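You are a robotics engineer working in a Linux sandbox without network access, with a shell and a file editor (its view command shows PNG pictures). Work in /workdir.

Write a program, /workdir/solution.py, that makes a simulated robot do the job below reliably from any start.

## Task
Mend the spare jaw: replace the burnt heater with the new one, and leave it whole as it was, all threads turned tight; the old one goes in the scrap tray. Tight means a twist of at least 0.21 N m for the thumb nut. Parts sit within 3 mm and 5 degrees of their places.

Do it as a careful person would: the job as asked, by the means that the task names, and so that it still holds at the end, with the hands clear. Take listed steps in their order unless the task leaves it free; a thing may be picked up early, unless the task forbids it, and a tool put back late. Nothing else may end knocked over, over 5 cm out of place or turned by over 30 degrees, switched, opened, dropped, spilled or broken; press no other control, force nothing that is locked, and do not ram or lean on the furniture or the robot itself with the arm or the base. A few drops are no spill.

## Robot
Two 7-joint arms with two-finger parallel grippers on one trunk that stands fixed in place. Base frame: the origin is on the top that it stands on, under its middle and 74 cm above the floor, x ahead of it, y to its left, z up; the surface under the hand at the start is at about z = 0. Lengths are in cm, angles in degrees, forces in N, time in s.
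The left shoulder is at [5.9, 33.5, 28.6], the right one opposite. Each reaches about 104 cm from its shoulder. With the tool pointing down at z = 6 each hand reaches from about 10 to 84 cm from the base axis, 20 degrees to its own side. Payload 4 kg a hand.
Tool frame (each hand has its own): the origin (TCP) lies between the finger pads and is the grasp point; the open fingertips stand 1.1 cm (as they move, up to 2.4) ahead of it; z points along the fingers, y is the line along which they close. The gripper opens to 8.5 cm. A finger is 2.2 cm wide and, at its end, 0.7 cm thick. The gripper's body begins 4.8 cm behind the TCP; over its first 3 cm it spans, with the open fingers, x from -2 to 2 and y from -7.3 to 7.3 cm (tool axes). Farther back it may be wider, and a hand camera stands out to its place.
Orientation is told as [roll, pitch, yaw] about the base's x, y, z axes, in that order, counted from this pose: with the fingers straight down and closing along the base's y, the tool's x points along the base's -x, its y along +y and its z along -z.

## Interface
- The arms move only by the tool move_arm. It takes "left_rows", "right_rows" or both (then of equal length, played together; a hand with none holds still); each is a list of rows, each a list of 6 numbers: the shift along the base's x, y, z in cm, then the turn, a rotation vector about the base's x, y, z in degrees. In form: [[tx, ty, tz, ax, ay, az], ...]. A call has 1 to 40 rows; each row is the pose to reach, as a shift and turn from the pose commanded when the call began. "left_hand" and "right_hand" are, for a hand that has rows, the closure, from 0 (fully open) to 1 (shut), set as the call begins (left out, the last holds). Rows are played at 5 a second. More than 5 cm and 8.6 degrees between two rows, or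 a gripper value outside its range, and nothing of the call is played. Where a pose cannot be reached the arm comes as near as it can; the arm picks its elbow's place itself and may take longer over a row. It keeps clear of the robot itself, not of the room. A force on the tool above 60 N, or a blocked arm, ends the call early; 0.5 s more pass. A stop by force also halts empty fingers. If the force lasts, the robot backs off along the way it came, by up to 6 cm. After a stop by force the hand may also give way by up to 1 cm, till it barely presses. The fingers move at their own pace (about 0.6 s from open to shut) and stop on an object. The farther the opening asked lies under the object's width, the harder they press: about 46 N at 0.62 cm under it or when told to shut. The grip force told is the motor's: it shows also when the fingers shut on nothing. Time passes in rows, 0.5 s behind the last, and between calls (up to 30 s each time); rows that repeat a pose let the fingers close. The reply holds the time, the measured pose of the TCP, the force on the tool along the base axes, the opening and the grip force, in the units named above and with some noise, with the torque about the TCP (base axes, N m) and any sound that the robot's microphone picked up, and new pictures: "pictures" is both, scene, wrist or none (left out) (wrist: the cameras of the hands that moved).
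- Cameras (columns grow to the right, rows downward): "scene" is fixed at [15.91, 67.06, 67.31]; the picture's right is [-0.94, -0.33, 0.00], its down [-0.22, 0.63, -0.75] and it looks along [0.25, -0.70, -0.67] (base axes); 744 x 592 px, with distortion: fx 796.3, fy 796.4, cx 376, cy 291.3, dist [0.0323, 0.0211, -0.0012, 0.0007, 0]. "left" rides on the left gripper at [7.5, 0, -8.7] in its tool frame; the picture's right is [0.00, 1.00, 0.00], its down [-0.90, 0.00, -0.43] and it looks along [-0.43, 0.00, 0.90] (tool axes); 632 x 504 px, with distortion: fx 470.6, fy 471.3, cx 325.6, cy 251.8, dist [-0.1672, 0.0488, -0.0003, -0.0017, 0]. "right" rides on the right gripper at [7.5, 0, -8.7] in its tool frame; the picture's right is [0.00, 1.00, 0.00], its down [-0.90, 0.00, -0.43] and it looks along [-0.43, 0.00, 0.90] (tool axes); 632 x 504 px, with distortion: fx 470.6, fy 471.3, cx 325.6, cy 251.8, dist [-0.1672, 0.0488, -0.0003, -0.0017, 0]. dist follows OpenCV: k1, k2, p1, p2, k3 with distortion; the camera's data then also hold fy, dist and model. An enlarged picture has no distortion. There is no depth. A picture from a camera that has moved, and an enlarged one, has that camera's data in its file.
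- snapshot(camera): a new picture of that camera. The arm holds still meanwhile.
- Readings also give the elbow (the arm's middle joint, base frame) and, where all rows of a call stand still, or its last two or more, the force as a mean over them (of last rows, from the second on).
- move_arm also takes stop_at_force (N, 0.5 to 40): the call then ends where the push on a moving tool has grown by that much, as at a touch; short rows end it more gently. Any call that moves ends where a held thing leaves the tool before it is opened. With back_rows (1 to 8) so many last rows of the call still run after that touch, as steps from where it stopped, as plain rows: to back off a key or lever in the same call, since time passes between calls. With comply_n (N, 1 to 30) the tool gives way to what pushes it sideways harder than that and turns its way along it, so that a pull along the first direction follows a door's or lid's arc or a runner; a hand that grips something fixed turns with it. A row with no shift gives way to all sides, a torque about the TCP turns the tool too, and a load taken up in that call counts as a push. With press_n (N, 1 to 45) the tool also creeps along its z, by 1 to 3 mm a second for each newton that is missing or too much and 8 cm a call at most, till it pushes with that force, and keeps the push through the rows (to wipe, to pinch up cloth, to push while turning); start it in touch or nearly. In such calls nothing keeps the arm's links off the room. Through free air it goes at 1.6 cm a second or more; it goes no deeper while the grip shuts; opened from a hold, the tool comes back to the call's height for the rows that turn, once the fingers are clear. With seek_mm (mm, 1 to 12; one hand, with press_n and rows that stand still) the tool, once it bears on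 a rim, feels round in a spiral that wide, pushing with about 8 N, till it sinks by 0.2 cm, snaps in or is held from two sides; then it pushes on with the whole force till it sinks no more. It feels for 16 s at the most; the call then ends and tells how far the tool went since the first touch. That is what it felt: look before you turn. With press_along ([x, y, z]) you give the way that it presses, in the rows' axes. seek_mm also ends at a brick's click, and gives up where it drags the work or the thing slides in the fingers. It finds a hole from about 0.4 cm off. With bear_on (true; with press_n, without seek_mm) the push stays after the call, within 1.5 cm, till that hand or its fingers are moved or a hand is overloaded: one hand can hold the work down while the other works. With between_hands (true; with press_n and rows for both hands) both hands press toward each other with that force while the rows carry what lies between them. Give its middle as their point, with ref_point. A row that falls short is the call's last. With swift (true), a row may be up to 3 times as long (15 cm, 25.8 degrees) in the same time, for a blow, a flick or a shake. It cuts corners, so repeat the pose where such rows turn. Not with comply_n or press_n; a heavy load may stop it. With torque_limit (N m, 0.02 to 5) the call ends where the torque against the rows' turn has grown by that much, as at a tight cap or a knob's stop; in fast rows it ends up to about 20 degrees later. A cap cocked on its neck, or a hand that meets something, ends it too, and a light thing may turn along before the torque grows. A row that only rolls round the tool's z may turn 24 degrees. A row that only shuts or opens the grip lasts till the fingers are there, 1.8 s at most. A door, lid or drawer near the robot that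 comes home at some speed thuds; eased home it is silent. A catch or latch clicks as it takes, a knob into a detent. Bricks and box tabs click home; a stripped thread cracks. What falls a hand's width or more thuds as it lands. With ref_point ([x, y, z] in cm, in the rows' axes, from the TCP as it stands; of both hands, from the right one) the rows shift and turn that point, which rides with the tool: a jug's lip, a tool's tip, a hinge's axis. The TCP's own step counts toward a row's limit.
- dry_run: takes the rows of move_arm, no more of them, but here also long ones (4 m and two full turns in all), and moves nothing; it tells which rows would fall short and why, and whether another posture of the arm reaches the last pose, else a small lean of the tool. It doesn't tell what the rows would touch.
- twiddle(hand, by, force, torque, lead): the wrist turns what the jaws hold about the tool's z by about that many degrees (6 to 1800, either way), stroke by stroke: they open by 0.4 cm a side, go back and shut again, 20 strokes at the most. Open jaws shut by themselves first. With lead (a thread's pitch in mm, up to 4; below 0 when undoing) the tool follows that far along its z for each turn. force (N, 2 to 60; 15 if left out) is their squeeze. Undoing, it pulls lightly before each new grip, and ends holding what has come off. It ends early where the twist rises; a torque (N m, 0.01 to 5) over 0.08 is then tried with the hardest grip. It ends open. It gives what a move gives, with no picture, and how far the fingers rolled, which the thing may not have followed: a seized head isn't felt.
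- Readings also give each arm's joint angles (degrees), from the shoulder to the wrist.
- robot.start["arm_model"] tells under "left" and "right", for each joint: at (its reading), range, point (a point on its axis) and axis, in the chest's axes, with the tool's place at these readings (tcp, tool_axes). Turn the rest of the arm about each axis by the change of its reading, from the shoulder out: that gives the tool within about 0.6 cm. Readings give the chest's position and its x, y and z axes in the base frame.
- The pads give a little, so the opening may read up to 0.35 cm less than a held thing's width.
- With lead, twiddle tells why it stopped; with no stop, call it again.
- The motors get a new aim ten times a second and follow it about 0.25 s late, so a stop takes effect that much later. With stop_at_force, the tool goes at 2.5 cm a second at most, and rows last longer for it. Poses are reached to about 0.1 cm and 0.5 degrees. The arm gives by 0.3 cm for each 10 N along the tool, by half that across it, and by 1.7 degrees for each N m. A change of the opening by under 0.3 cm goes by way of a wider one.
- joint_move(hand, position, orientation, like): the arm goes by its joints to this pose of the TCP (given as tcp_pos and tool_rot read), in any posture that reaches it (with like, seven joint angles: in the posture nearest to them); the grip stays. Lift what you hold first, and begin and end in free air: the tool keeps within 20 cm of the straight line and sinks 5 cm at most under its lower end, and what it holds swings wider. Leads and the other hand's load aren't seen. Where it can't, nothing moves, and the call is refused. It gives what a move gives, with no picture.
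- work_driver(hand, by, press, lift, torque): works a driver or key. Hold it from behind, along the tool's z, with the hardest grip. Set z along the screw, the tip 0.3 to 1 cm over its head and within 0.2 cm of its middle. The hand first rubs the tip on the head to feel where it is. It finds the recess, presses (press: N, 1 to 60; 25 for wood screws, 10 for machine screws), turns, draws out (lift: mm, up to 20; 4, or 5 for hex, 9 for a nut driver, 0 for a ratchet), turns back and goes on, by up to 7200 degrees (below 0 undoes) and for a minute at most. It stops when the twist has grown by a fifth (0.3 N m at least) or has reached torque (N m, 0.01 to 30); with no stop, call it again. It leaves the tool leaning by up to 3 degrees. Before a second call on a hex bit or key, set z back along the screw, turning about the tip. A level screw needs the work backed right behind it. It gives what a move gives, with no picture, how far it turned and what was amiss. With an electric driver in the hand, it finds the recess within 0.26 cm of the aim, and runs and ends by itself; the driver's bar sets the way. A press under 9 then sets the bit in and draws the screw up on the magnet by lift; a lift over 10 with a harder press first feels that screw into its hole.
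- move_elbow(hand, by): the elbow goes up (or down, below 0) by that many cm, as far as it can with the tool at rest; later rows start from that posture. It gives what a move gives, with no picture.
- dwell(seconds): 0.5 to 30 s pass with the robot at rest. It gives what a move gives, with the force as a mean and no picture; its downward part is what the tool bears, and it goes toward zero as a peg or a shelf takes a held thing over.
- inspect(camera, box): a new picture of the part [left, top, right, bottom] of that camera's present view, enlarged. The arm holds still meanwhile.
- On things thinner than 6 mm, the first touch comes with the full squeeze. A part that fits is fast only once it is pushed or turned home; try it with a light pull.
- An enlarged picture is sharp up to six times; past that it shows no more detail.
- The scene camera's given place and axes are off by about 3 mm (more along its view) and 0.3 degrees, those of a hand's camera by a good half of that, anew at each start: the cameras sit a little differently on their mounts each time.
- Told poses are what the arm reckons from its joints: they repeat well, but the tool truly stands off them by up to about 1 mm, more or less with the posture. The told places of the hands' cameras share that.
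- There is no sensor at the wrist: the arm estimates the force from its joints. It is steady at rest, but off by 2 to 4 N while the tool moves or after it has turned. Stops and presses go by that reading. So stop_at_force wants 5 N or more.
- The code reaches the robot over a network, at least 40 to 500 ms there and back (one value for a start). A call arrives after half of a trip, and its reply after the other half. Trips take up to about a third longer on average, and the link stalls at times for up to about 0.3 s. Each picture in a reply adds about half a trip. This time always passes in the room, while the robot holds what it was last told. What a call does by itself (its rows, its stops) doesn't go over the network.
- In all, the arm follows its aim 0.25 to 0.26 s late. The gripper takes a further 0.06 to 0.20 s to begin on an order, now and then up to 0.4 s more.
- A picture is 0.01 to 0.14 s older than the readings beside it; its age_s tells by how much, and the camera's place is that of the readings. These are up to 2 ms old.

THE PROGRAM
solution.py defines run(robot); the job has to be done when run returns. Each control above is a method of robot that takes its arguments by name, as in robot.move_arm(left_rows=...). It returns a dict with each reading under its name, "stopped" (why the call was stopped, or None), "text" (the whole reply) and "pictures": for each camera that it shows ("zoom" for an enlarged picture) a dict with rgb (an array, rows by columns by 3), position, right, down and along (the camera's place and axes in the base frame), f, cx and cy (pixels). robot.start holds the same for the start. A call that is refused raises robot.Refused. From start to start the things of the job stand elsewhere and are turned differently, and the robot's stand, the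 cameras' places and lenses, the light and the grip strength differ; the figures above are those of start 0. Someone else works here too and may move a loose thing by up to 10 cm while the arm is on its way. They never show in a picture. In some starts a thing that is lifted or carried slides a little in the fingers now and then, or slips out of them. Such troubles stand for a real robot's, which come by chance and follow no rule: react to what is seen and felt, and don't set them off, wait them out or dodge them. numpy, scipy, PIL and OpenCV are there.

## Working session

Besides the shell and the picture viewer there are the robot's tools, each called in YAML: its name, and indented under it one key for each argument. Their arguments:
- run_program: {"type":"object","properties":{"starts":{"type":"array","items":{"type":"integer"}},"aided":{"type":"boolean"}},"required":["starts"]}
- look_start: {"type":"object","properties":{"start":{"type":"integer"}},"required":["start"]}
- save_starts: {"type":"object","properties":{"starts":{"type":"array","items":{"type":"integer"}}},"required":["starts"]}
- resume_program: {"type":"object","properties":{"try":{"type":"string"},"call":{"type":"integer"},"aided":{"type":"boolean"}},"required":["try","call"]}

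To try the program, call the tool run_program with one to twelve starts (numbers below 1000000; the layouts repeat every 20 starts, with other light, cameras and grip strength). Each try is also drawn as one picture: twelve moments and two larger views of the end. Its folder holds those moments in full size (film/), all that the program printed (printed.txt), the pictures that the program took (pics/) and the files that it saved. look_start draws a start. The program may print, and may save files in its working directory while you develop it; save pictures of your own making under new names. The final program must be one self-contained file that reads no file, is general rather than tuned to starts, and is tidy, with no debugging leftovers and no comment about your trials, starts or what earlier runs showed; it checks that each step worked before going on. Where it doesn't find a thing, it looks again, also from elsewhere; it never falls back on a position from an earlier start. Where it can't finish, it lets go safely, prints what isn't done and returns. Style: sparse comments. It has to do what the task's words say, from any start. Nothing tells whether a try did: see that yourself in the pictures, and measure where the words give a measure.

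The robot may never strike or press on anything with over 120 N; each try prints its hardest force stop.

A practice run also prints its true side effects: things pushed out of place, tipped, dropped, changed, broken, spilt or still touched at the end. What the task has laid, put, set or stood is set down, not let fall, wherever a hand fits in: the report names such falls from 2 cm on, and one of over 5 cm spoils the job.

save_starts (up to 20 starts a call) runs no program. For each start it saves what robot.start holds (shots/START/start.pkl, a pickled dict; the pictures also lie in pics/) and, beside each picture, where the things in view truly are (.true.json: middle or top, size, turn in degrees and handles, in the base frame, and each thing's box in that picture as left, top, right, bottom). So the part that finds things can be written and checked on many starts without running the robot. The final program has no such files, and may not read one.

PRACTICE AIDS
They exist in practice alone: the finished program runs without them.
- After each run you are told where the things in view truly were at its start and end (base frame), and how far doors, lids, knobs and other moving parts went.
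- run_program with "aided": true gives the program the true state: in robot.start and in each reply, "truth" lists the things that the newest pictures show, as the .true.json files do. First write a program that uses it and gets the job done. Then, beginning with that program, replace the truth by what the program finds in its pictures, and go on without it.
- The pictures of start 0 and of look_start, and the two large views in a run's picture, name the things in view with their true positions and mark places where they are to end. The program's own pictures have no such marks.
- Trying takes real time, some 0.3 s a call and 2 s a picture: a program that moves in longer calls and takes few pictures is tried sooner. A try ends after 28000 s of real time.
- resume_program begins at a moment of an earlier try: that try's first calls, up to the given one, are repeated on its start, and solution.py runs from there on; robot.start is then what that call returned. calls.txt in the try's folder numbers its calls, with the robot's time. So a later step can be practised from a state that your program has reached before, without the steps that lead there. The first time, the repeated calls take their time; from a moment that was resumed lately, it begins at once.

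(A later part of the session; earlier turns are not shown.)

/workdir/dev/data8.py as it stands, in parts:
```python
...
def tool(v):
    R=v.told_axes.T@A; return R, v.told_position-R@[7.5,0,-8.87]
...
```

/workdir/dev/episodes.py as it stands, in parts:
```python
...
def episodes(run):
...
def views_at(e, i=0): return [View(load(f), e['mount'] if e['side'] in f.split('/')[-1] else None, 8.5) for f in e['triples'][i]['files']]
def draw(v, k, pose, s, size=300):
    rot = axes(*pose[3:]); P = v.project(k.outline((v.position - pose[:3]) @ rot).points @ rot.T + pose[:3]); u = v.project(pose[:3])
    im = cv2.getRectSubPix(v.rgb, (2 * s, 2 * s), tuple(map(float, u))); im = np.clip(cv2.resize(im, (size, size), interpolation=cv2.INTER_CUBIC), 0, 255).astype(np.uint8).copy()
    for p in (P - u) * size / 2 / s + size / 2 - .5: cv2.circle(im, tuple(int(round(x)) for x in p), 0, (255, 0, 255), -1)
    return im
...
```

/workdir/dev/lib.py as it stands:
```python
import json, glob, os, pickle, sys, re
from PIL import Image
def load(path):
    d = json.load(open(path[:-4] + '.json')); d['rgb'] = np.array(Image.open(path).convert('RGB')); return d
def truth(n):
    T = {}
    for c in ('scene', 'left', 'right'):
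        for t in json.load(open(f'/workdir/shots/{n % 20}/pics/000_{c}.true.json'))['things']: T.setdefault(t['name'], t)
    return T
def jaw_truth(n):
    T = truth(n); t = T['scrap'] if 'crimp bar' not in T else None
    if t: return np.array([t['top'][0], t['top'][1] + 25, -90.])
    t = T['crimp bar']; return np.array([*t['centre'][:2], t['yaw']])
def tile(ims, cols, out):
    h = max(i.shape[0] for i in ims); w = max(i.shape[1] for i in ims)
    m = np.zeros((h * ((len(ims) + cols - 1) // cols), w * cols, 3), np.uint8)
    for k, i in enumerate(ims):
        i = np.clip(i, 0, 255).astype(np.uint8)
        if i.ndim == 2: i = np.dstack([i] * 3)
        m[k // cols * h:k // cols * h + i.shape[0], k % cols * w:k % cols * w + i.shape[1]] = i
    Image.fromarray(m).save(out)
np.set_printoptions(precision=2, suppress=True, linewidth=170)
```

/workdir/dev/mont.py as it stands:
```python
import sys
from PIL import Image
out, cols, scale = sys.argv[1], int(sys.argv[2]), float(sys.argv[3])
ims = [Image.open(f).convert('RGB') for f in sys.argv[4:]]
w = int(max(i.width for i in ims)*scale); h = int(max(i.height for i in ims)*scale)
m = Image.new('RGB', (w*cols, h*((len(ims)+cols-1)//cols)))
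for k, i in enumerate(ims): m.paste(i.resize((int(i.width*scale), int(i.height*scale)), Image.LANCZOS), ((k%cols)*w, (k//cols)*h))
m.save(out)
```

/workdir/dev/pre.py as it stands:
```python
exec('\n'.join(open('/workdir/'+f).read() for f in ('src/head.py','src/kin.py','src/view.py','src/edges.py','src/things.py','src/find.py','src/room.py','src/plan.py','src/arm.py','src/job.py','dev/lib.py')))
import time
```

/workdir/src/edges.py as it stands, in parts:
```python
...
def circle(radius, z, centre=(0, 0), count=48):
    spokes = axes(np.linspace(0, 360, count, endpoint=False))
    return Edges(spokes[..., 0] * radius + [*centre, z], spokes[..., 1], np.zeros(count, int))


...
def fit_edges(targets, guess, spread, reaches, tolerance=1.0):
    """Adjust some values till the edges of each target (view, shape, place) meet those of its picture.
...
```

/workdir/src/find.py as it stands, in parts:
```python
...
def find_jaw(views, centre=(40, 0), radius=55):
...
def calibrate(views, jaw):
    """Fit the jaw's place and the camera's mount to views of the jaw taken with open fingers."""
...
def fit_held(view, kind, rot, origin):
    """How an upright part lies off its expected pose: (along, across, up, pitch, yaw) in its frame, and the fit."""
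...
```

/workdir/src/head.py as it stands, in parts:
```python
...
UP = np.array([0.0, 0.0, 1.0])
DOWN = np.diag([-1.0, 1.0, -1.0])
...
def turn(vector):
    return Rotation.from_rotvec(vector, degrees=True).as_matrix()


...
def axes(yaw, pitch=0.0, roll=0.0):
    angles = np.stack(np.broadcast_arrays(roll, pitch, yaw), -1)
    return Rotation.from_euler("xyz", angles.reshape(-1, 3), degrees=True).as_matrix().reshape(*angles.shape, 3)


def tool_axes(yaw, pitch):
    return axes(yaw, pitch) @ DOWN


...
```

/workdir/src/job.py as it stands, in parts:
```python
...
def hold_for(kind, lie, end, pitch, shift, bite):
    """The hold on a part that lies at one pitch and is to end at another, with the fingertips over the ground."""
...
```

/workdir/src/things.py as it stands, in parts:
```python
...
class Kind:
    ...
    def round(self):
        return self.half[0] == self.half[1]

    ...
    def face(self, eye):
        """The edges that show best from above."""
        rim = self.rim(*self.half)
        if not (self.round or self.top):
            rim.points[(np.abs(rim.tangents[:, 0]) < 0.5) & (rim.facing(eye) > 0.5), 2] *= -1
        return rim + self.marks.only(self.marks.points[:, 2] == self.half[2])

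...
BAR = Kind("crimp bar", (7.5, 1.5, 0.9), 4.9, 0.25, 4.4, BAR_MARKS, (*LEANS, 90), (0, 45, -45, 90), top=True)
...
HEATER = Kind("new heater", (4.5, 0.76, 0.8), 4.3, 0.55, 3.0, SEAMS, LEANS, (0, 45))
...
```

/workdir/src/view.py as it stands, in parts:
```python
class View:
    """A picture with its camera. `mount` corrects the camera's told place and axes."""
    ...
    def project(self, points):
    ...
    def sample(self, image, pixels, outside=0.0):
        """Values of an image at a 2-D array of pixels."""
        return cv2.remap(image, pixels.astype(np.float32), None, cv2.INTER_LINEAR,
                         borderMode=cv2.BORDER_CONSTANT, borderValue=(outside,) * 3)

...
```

View /tmp/m1.png

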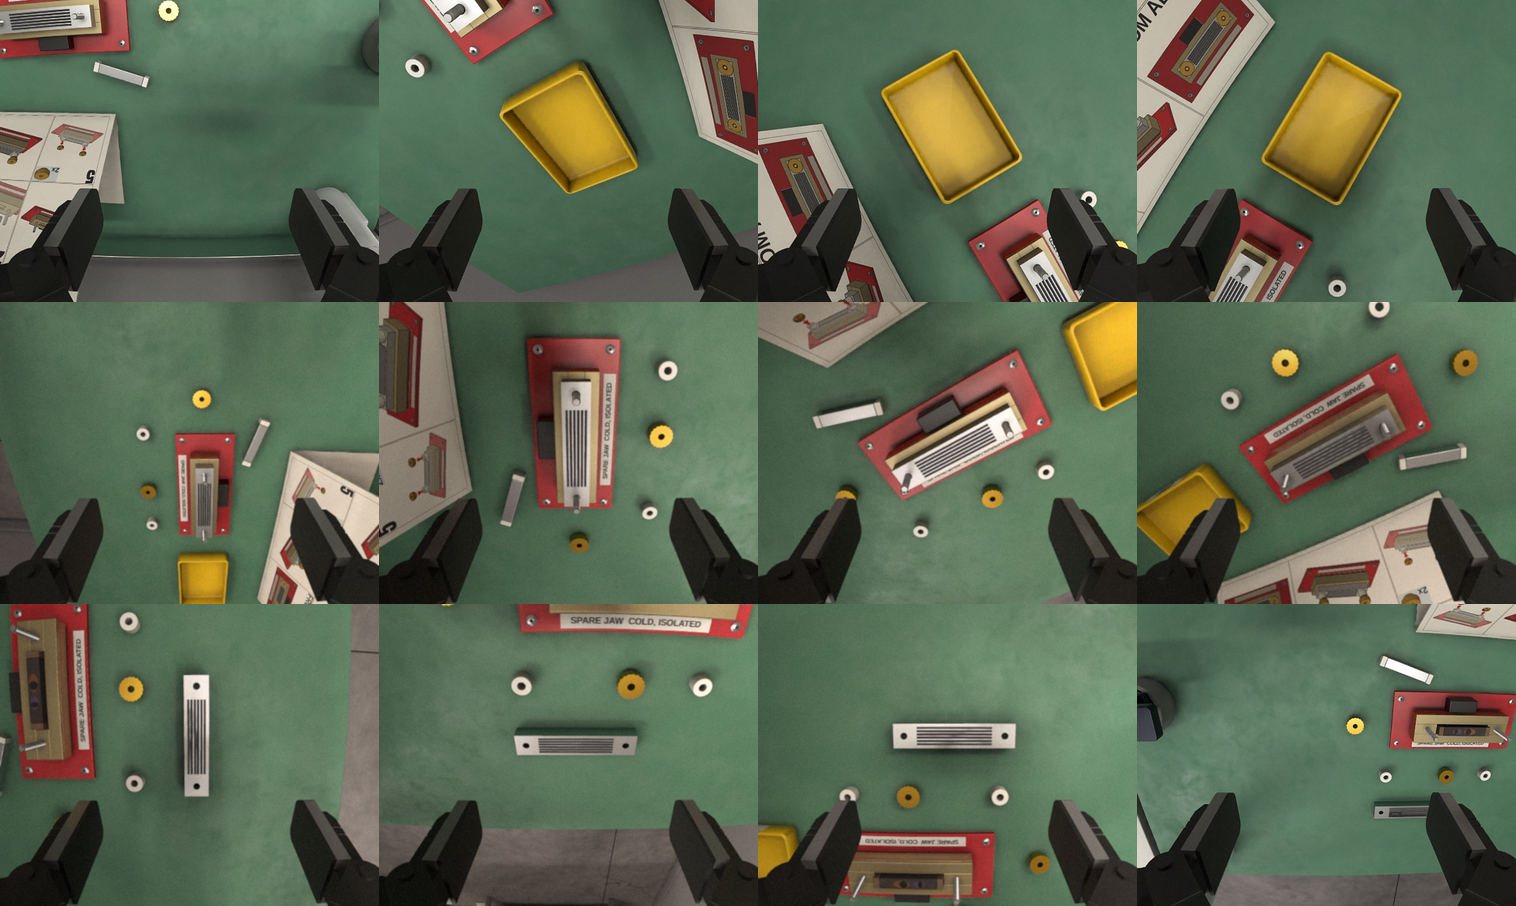

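View /tmp/m2.png

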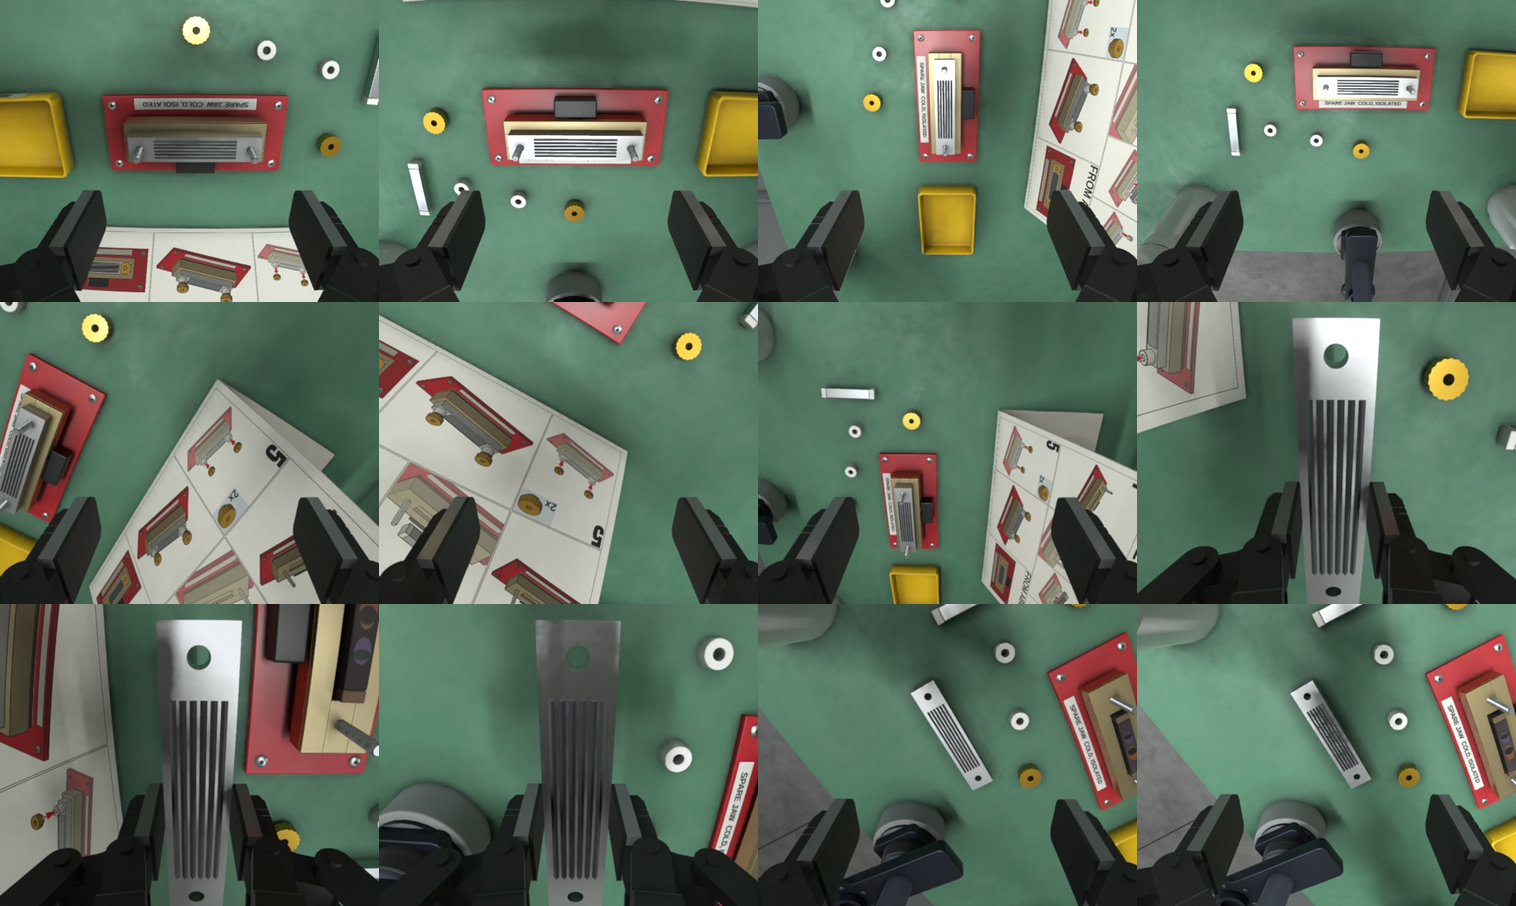

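```bash
cd /workdir; cat > /tmp/a.py <<'E'
exec(open('/workdir/dev/pre.py').read()); exec(open('/workdir/dev/episodes.py').read())
E={(r,e['line']):e for r in ('700','703','704') for e in episodes('024_start'+r)}
def fit(V,k,g):
    targets = [(view, k.outline, lambda values, _: (axes(*values[3:]), values[:3])) for view in V]
    spread = np.array([0.4, 0.4, 0.4, 10, 10, 0.01 if k.round else 10])
    return fit_edges(targets,np.array(g,float),spread,(6,4,2),1.2)
ims=[]
for key,seed in [(('700',711),None),(('703',504),None),(('704',538),None),(('700',832),None),(('700',983),[23,14,7.5,0,-90,0]),(('700',1118),[23,14,7.5,0,-90,0]),(('704',944),[43,-22,.9,0,0,0]),(('704',1400),[43,-22,.9,0,0,0])]:
    e=E[key]; V=views_at(e); J=e['jaw']; g=np.array(seed or [J[0],J[1],4.9,J[2],0,0],float)
    a=fit(V,BAR,g); b=fit(V,BAR,g+[0,0,0,0,180,0])
    print(key,(a[0]-g).round(2),'%.2f'%a[1],'flip',(b[0]-g).round(1),'%.2f'%b[1])
    if key[1] in (711,983,1118,944): ims+=[draw(v,BAR,a[0],140,500) for v in V]
    if key[1] in (711,1400):
        across=np.arange(-1.5,1.51,.1); grid=np.stack(np.meshgrid(np.arange(-4,4,.25),across,[1.0]),-1)[:,:,0]
        for v in V: print(v.sample(v.rgb,v.project(grid@axes(*a[0][3:]).T+a[0][:3])).mean((1,2)).round().astype(int).tolist())
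tile(ims[:9],3,'/tmp/m1.png')
E
python /tmp/a.py; grep -n TRUTH runs/024_start700/log.txt | sed -n 1,30p | cut -c1-200 | grep crimp
```

```text
('700', 711) [ 0.01 -0.01 -0.05  0.28 -0.01 -0.08] 0.89 flip [  0.   -0.   -0.    0.3 180.1  -0.2] 0.86
[137, 154, 156, 151, 88, 55, 81, 132, 80, 47, 74, 134, 69, 41, 69, 115, 71, 42, 70, 120, 65, 40, 69, 113, 65, 59, 89, 123, 125, 124, 97]
[118, 120, 121, 102, 73, 70, 103, 106, 68, 68, 97, 103, 71, 64, 98, 99, 59, 66, 109, 112, 69, 68, 110, 104, 66, 70, 117, 144, 144, 128, 77]
[224, 238, 246, 247, 196, 83, 106, 198, 163, 75, 107, 201, 158, 71, 99, 214, 153, 63, 103, 205, 145, 68, 107, 228, 156, 86, 131, 233, 252, 252, 218]
('703', 504) [ 0.01 -0.07 -0.08  0.44  0.05 -0.01] 0.87 flip [  0.   -0.1  -0.1   0.5 180.1  -0.2] 0.87
('704', 538) [-0.02  0.01 -0.07 -0.32  0.11  0.03] 0.90 flip [ -0.    0.   -0.   -0.3 180.   -0.1] 0.87
('700', 832) [ -0.07  -0.14  -0.06   0.38  -0.04 -10.15] 0.64 flip [ -0.1  -0.1  -0.    0.3 180.2  10.4] 0.58
('700', 983) [-0.11 -0.04 -0.19 -8.63  0.41  6.9 ] 0.32 flip [ -0.1  -0.   -0.2  -6.2 180.4  -5.6] 0.27
('700', 1118) [-0.13  0.54 -0.41 -2.29  0.13 -3.31] 0.24 flip [ -0.1   0.3  -0.2   2.6 180.4   3.5] 0.21
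('704', 944) [ 0.37 -0.05  0.26  1.58 -3.95 -0.39] 0.61 flip [  0.3  -0.    0.3   1.3 176.7   0.1] 0.59
('704', 1400) [ 0.12  0.07 -0.08 -0.01  0.03 -0.47] 0.93 flip [  0.1   0.1  -0.    0.  180.    0.8] 0.90
[176, 232, 242, 229, 164, 84, 119, 188, 152, 76, 116, 186, 149, 73, 114, 185, 147, 72, 113, 182, 145, 71, 115, 184, 146, 77, 123, 206, 232, 227, 177]
[163, 209, 225, 213, 152, 81, 110, 181, 153, 90, 122, 176, 137, 78, 119, 189, 152, 82, 118, 177, 137, 74, 117, 178, 143, 75, 121, 195, 220, 215, 167]
[145, 170, 173, 152, 100, 82, 111, 134, 99, 81, 117, 125, 89, 74, 122, 148, 104, 82, 123, 137, 98, 75, 109, 127, 97, 80, 121, 170, 178, 168, 133]
5:#5 snap scene TRUTH ('new he', [27.7, 23.2, 0.8], 152.0, 0) ('crimp ', [31.5, -5.0, 5.0], -90.0, 0) ('spacer', [31.5, 1.2, 6.6], -90.0, 0) ('spacer', [31.5, -11.2, 6.6], -90.0, 0) ('thumb ', [31.5, 
987:#633 snap right TRUTH ('crimp ', [22.1, 14.0, 7.5], -180.0, 90) ('burnt ', [31.5, -5.0, 4.3], -90.0, 0)
```

View /tmp/m1.png

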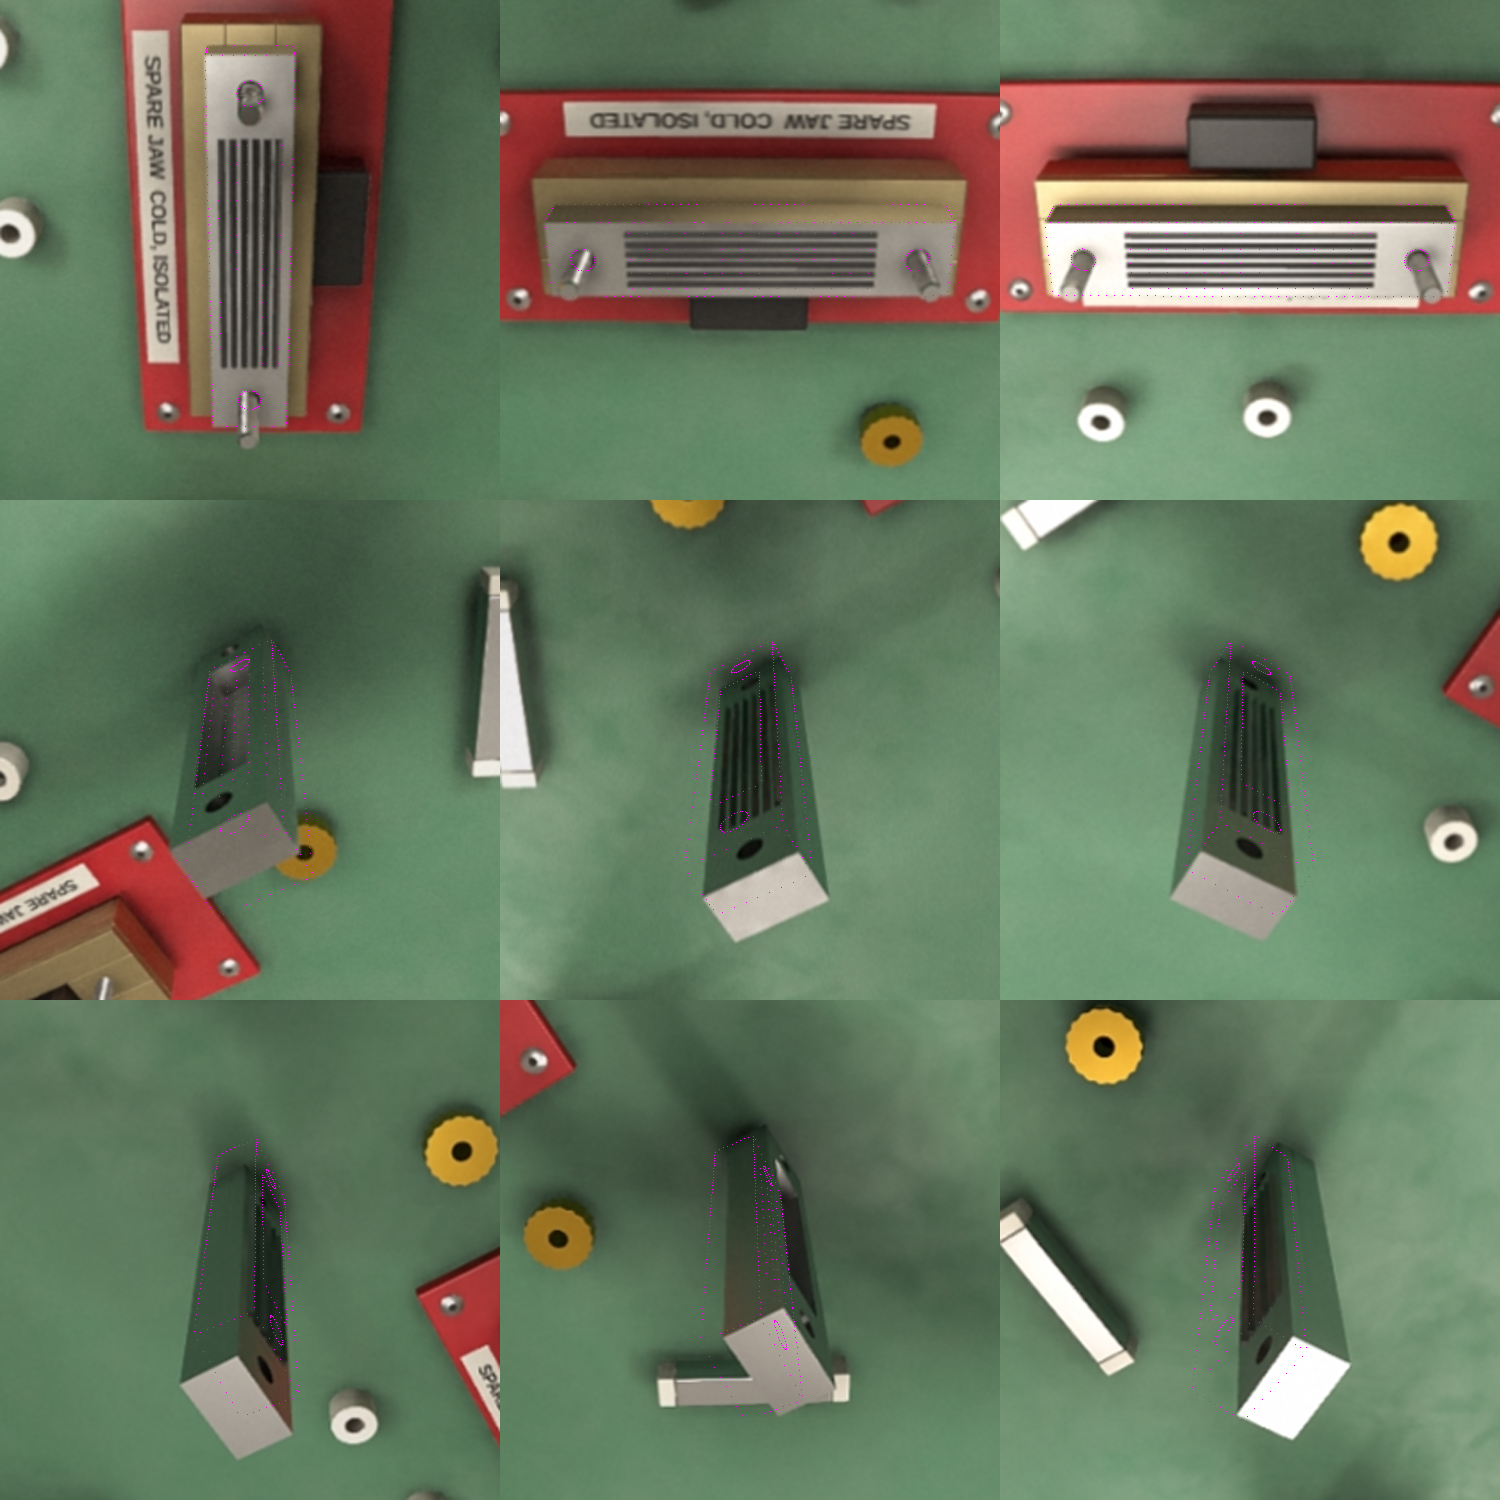

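```bash
cd /workdir; for r in 803 805 800; do ls runs/025_start$r/pics/*.png | sed 's/.*\///; s/.png//; s/_right/r/; s/_left/l/; s/_scene/s/' | sort -n | tr '\n' ' '; echo; done; cat > dev/sheet.py <<'E'
"""sheet.py run from to step cols scale -> /tmp/m1.png"""
import sys, glob
from PIL import Image, ImageDraw
run, a, b, step, cols, scale = sys.argv[1], *map(int, sys.argv[2:6]), float(sys.argv[6])
num = lambda f: int(f.split('/')[-1].split('_')[0])
F = [f for f in sorted(glob.glob('/workdir/runs/%s/pics/*.png' % run), key=num) if a <= num(f) <= b][::step]
w, h = int(632 * scale), int(504 * scale)
m = Image.new('RGB', (w * cols, h * ((len(F) + cols - 1) // cols)))
for k, f in enumerate(F):
    i = Image.open(f).convert('RGB').resize((w, h), Image.LANCZOS); ImageDraw.Draw(i).text((3, 3), f.split('/')[-1][:-4], fill=(255, 255, 255)); m.paste(i, (k % cols * w, k // cols * h))
m.save(sys.argv[7] if sys.argv[7:] else '/tmp/m1.png'); print(len(F))
E
python dev/sheet.py 025_start803 225 620 4 6 0.4
```

```text
000l 000r 000s 006s 011r 014r 018r 023r 030r 034r 037r 041r 045r 097r 103r 146r 153r 164r 170r 178r 184r 195r 202r 212r 220r 223r 225r 236r 242r 248r 254r 261r 267r 273r 280r 286r 295r 301r 305r 307r 318r 321r 325r 329r 335r 338r 342r 348r 351r 355r 358r 361r 365r 368r 373r 376r 379r 382r 388r 392r 395r 398r 402r 405r 409r 413r 416r 419r 423r 431l 434l 437l 440l 445r 448r 452r 456r 461l 464l 467l 474l 477l 480l 483l 494l 503l 507l 510l 517r 519r 529r 536r 541r 546r 553r 559r 564r 570r 576r 585r 591r 594r 596r 606r 612r 618r 624r 630r 636r 642r 648r 654r 663r 669r 672r 674r 684r 691r 695r 697r 704r 710r 714r 716r 726r 732r 736r 738r 747r 753r 757r 759r 769r 775r 779r 782r 796r 848r 852r 854r 865r 868r 872r 883r 890r 893r 897r 901r 903r 911r 960r 
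000l 000r 000s 006s 010r 014r 018r 023r 030l 033l 037l 041l 045l 098l 104l 150l 155l 167l 172l 183l 189l 201l 206l 217l 225l 233r 235r 239r 242r 247r 250r 253r 256r 261r 264r 268r 271r 275r 278r 282r 290l 293l 296l 299l 305r 308r 312r 315r 319r 326l 329l 337r 343r 346r 353r 356r 359r 362r 366r 372l 375l 378l 383r 390r 397l 413r 421r 424r 428r 432r 435r 438r 442r 445r 449r 452r 456r 459r 463r 470l 474l 477l 480l 485r 488r 491r 495r 501l 504l 507l 510l 514l 516l 526l 533l 537l 539l 548l 554l 558l 560l 567l 573l 577l 579l 586l 593l 597l 599l 607l 657l 661l 663l 672l 722l 
000l 000r 000s 006s 011r 014r 018r 023r 030r 034r 037r 041r 045r 097r 104r 148r 153r 162r 167r 177r 182r 193r 199r 211r 222r 225r 227r 238r 241r 244r 256r 263r 267r 271r 274r 276r 287r 293r 299r 304r 310r 316r 322r 328r 334r 344r 350r 353r 355r 366r 373r 377r 379r 389r 396r 400r 402r 412r 419r 423r 425r 433r 439r 443r 445r 456r 512r 516r 518r 527r 584r 
20
```

View /tmp/m1.png

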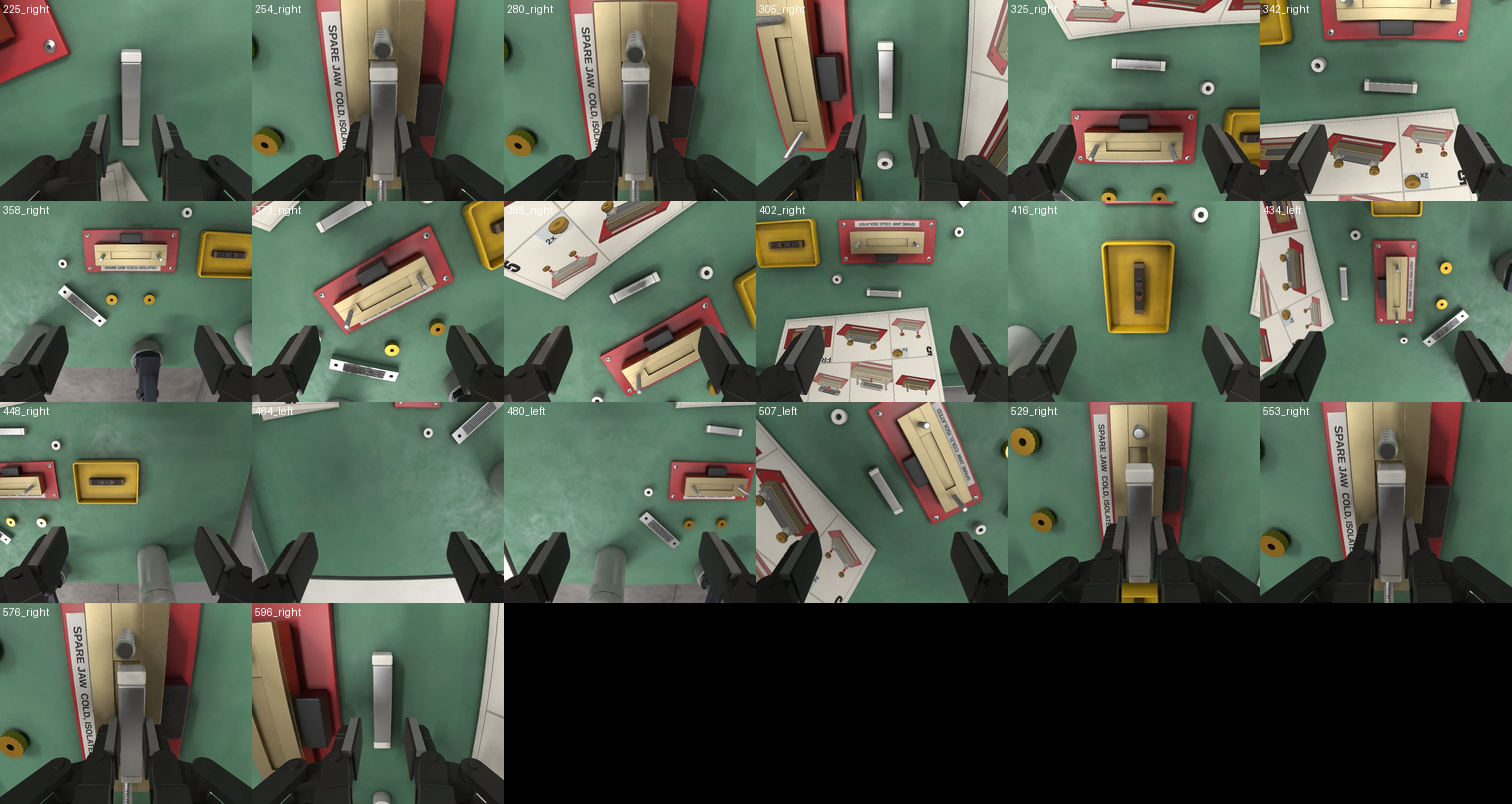

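```bash
cd /workdir; sed -n '226,296p' runs/025_start803/calls.txt | awk '{printf "%s:%s%s ", $1,$2,substr($4,1,2)}'; echo; echo; sed -n '600,665p' runs/025_start803/calls.txt | awk '{printf "%s:%s%s ", $1,$2,substr($4,1,2)}'; echo; echo;  sed -n '278,372p' runs/025_start800/calls.txt | awk '{printf "%s:%s%s ", $1,$2,substr($4,1,2)}'; p=runs/025_start803/pics; q=runs/025_start800/pics; python dev/mont.py /tmp/m1.png 3 0.8 $p/236_right.png $p/242_right.png $p/286_right.png $p/684_right.png $p/691_right.png $q/287_right.png $q/293_right.png $q/366_right.png $q/373_right.png
```

```text
226:580.1mo 227:581.3mo 228:581.8sn 229:583.1mo 230:584.1mo 231:586.2mo 232:588.0mo 233:589.2mo 234:589.6sn 235:590.9mo 236:591.9mo 237:593.9mo 238:595.6mo 239:596.6mo 240:597.0sn 241:598.3mo 242:599.4mo 243:601.3mo 244:603.0mo 245:604.0mo 246:604.4sn 247:605.7mo 248:607.8mo 249:609.9mo 250:611.6mo 251:612.8mo 252:614.1dr 253:615.3mo 254:616.8mo 255:617.2sn 256:618.9mo 257:621.5mo 258:623.1mo 259:624.4mo 260:626.0mo 261:626.3sn 262:627.3dr 263:628.4mo 264:628.8sn 265:630.6mo 266:631.0sn 267:632.5mo 268:633.5mo 269:636.6mo 270:637.7mo 271:639.1mo 272:640.6mo 273:641.8mo 274:643.8mo 275:644.4dr 276:646.1mo 277:646.4sn 278:647.2dr 279:649.6mo 280:650.0sn 281:650.7dr 282:654.0mo 283:657.0mo 284:657.4sn 285:679.0dr 286:680.6mo 287:681.0sn 288:682.4mo 289:684.4mo 290:694.4jo 291:694.7dr 292:696.6mo 293:697.0sn 294:697.8dr 295:700.2mo 296:700.6sn 

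600:1390.9sn 601:1392.2mo 602:1393.2mo 603:1395.4mo 604:1397.2mo 605:1398.3mo 606:1399.4dr 607:1400.6mo 608:1402.1mo 609:1402.5sn 610:1404.1mo 611:1406.6mo 612:1408.2mo 613:1409.5mo 614:1411.0mo 615:1411.3sn 616:1412.2dr 617:1413.3mo 618:1413.7sn 619:1415.4mo 620:1415.8sn 621:1417.4mo 622:1418.4mo 623:1421.7mo 624:1422.8mo 625:1423.8mo 626:1425.2mo 627:1426.7mo 628:1427.1dr 629:1428.6mo 630:1429.0sn 631:1430.4mo 632:1431.6mo 633:1434.5mo 634:1435.8mo 635:1436.9mo 636:1437.2sn 637:1438.7mo 638:1439.2dr 639:1441.3mo 640:1441.7sn 641:1443.5mo 642:1443.8sn 643:1447.6mo 644:1449.1mo 645:1450.5mo 646:1452.0mo 647:1452.4dr 648:1454.5mo 649:1454.8sn 650:1456.1mo 651:1457.2mo 652:1465.8mo 653:1467.6mo 654:1468.7mo 655:1469.0sn 656:1470.5mo 657:1471.2dr 658:1473.0mo 659:1473.4sn 660:1474.8mo 661:1475.2sn 662:1476.6mo 663:1477.7mo 664:1480.9mo 665:1482.0mo 

278:677.1mo 279:677.5sn 280:678.8mo 281:679.8mo 282:682.0mo 283:683.5mo 284:684.7mo 285:685.0sn 286:687.2mo 287:688.2mo 288:690.0mo 289:691.7mo 290:692.8mo 291:693.1sn 292:694.4mo 293:695.5mo 294:697.4mo 295:699.2mo 296:700.4mo 297:701.6dr 298:702.9mo 299:706.9mo 300:707.3sn 301:708.9mo 302:711.7mo 303:713.5mo 304:715.1mo 305:716.7mo 306:717.2sn 307:718.2dr 308:719.2mo 309:719.5sn 310:721.1mo 311:721.4sn 312:722.8mo 313:723.9mo 314:727.1mo 315:728.2mo 316:729.6mo 317:731.2mo 318:732.8mo 319:733.2dr 320:736.4mo 321:736.7sn 322:738.1mo 323:739.5mo 324:741.8mo 325:743.5mo 326:745.1mo 327:746.2mo 328:746.5sn 329:748.0mo 330:748.5dr 331:750.5mo 332:750.8sn 333:752.6mo 334:752.9sn 335:754.4mo 336:755.4mo 337:758.6mo 338:759.7mo 339:761.1mo 340:762.5mo 341:764.1mo 342:764.6dr 343:767.5mo 344:767.8sn 345:769.1mo 346:770.1mo 347:778.3mo 348:779.5mo 349:780.6mo 350:780.9sn 351:782.4mo 352:782.9dr 353:785.3mo 354:785.6sn 355:787.3mo 356:787.6sn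 357:788.9mo 358:789.9mo 359:793.3mo 360:794.4mo 361:795.9mo 362:797.4mo 363:798.8mo 364:799.2dr 365:801.0mo 366:801.4sn 367:802.7mo 368:803.8mo 369:809.4mo 370:811.1mo 371:812.2mo 372:812.5sn 
```

View /tmp/m1.png

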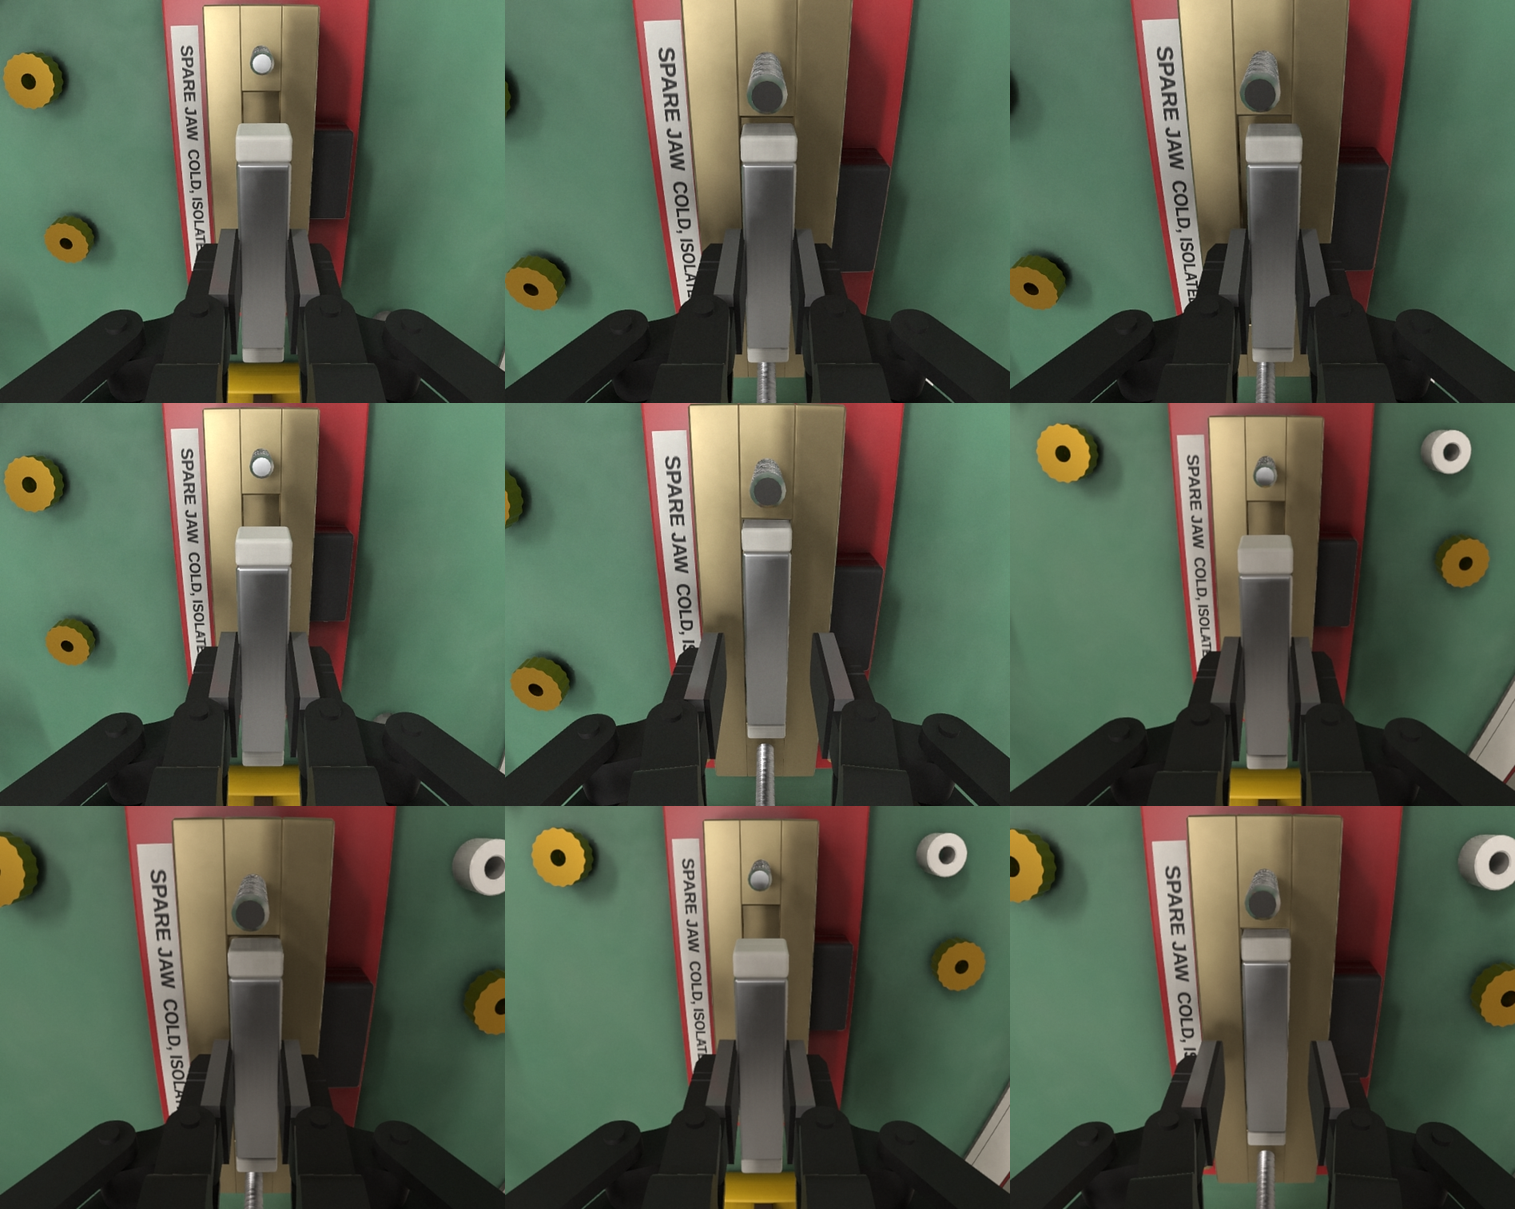

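```bash
cd /workdir; cat >> dev/episodes.py <<'E'
def pics(run):
    return {int(f.split('/')[-1].split('_')[0]): f for f in glob.glob('/workdir/runs/%s/pics/*.png' % run)}
def look(f, mount, width):
    side = f.split('_')[-1][:-4]; d = os.path.dirname(f)
    st = pickle.load(open('/workdir/shots/0/start.pkl', 'rb')); v0 = View(st['pictures'][side]); tcp = np.array(st[side + '_tcp_pos'])
    v = View(load(f), mount, width); rot = v.told_axes.T @ (v0.told_axes @ DOWN); v.tool = rot, v.told_position - rot @ ((v0.told_position - tcp) @ DOWN); return v
def recalibrate(run, nums):
    P = pics(run); V = [look(P[n], None, 8.5) for n in nums]
    found = [find_jaw([v]) for v in V]; found = [p for p in found if p is not None]
    return calibrate(V, np.r_[np.median(found, 0)[:2], found[0][2]])
E
cat > /tmp/a.py <<'E'
exec(open('/workdir/dev/pre.py').read()); exec(open('/workdir/dev/episodes.py').read())
for run,cal,nums in (('025_start803',(30,34,37,41),(236,242,248,254,261,267,273,280,286,529,536,541,606,612,618,684)),('025_start800',(30,34,37,41),(287,293,299,304,310,316,366))):
    jaw,mount,q=recalibrate(run,cal); print(run,jaw,mount,q); P=pics(run)
    hold=hold_for(HEATER,0,0,0,0,HEATER.bite)
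    for n in nums:
        view=look(P[n],mount,1.5); tool,tcp=view.tool
        rot,origin=tool@tool_axes(0,hold[3]).T,tcp+tool@hold[:3]
        v,q=fit_held(view,HEATER,rot,origin)
        along,_,up,pitch,_=v
        if abs(up) < 0.15 and abs(pitch) < 2.5:
            ray = (view.position - origin) @ rot - UP * HEATER.half[2]
            along, up, pitch = along - up * ray[0] / ray[2], 0.0, 0.0
        hold = hold + [*(rot @ [along, 0, up] @ tool), -pitch]
        print(n,tcp-[*jaw[:2],0],'pitch %.1f'%np.degrees(np.arcsin(tool[2,0])),v,'%.2f'%q,hold)
        if n in (286,541,618,316): hold=hold_for(HEATER,0,0,0,0,HEATER.bite)
E
python /tmp/a.py
```

```text
025_start803 [ 31.54   5.01 269.99] [-0.05  0.18 -0.06  0.16  0.1  -0.01] 0.928734644633504
236 [ 0.02  0.01 12.37] pitch 0.2 [-0.   -0.01  0.16  2.42 -0.17] 0.91 [ 0.   -0.    1.94 -2.42]
242 [0.06 0.15 7.23] pitch -2.2 [-0.01 -0.01  0.02  0.08 -0.17] 0.98 [-0.   -0.    1.94 -2.42]
248 [0.03 0.07 7.21] pitch -2.1 [-0.01 -0.01  0.   -0.01 -0.26] 1.00 [-0.   -0.    1.94 -2.42]
254 [0.07 0.26 7.19] pitch -2.2 [-0.01 -0.01  0.02  0.28 -0.21] 0.94 [-0.01 -0.    1.94 -2.42]
261 [0.2  0.12 7.22] pitch -2.2 [-0.01 -0.01  0.02  0.29 -0.28] 0.96 [-0.01 -0.    1.94 -2.42]
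267 [-0.06  0.18  7.26] pitch -2.7 [-0.01 -0.01  0.01  0.37 -0.26] 0.92 [-0.01 -0.    1.94 -2.42]
273 [ 0.05 -0.15  7.3 ] pitch -2.2 [-0.02 -0.01  0.02  0.24 -0.28] 0.99 [-0.01 -0.    1.94 -2.42]
280 [0.04 0.41 7.24] pitch -2.2 [-0.03 -0.01  0.03  0.32 -0.3 ] 0.92 [-0.01 -0.    1.94 -2.42]
286 [0.3  0.1  7.23] pitch -2.2 [-0.01 -0.01  0.01  0.32 -0.29] 0.96 [-0.01 -0.    1.94 -2.42]
529 [ 0.08  0.04 12.44] pitch -0.1 [ 0.05  0.01  0.    0.6  -0.63] 0.95 [-0.05  0.    2.1   0.  ]
536 [0.05 0.12 7.24] pitch -2.2 [-0.07 -0.01  0.23  2.25 -0.25] 0.92 [ 0.02 -0.    1.87 -2.25]
541 [0.1  0.05 7.21] pitch -2.2 [-0.01 -0.01  0.01  0.07 -0.24] 0.94 [ 0.02 -0.    1.87 -2.25]
606 [ 0.07  0.04 12.41] pitch 0.1 [ 0.13 -0.01  0.16  2.4  -0.21] 0.99 [-0.13 -0.    1.94 -2.4 ]
612 [0.06 0.2  7.16] pitch -2.2 [-0.   -0.02  0.    0.1  -0.25] 0.99 [-0.14 -0.    1.94 -2.4 ]
618 [0.04 0.13 7.19] pitch -2.2 [-0.   -0.02  0.01  0.1  -0.29] 1.00 [-0.14 -0.    1.94 -2.4 ]
684 [ 0.06  0.07 12.4 ] pitch 0.0 [ 0.07  0.01  0.    0.61 -0.66] 0.97 [-0.07  0.    2.1   0.  ]
025_start800 [ 31.53  -4.84 269.99] [ 0.13  0.02 -0.21  0.05 -0.15  0.1 ] 0.9191488617167753
287 [ 0.06  0.07 12.41] pitch 0.2 [0.07 0.03 0.11 2.24 0.43] 0.98 [-0.16  0.    2.1   0.  ]
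293 [0.09 0.23 7.36] pitch 0.2 [-0.15  0.01  0.04  0.37  0.48] 0.88 [-0.03  0.    2.1   0.  ]
299 [ 0.08 -0.06  7.39] pitch 0.0 [0.04 0.02 0.16 1.95 0.13] 0.86 [-0.06 -0.    1.94 -1.95]
304 [0.05 0.37 7.35] pitch 0.0 [-0.01  0.02 -0.03  0.54  0.19] 0.94 [-0.03 -0.    1.94 -1.95]
310 [0.22 0.13 7.38] pitch 0.0 [-0.23  0.02  0.16  0.46  0.13] 0.96 [ 0.19 -0.    1.77 -2.41]
316 [-0.05 -0.01  7.1 ] pitch -2.5 [ 0.25  0.02 -0.14 -0.26  0.1 ] 0.96 [ 0.05 -0.    1.78 -2.41]
366 [ 0.06  0.1  12.37] pitch 0.3 [ 0.15  0.   -0.04  0.41  0.71] 0.94 [-0.12  0.    2.1   0.  ]
```

```bash
cd /workdir; cat > /tmp/a.py <<'E'
exec(open('/workdir/dev/pre.py').read()); exec(open('/workdir/dev/episodes.py').read())
ims=[]
for run,cal,nums in (('025_start803',(30,34,37,41),(236,684)),('025_start800',(30,34,37,41),(287,))):
    jaw,mount,q=recalibrate(run,cal); P=pics(run)
    hold=hold_for(HEATER,0,0,0,0,HEATER.bite)
    for n in nums:
        view=look(P[n],mount,1.5); tool,tcp=view.tool
        rot,origin=tool@tool_axes(0,hold[3]).T,tcp+tool@hold[:3]
        v,q=fit_held(view,HEATER,rot,origin)
        for vals in (v,):
            r,o=rot@turn([0,vals[3],vals[4]]),origin+rot@vals[:3]
            Pp=view.project(HEATER.face((view.position-o)@r).points@r.T+o)
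            im=cv2.resize(view.rgb[140:470,275:385],None,fx=4,fy=4,interpolation=cv2.INTER_CUBIC).clip(0,255).astype(np.uint8)
            ims.append(im.copy())
            for p in (Pp-[275,140])*4+1.5: cv2.circle(im,tuple(int(round(x)) for x in p),1,(255,0,255),-1)
            if n!=287: ims.append(im)
            else: ims.pop()
tile(ims,4,'/tmp/m1.png')
E
python /tmp/a.py
```

```text
(no output)
```

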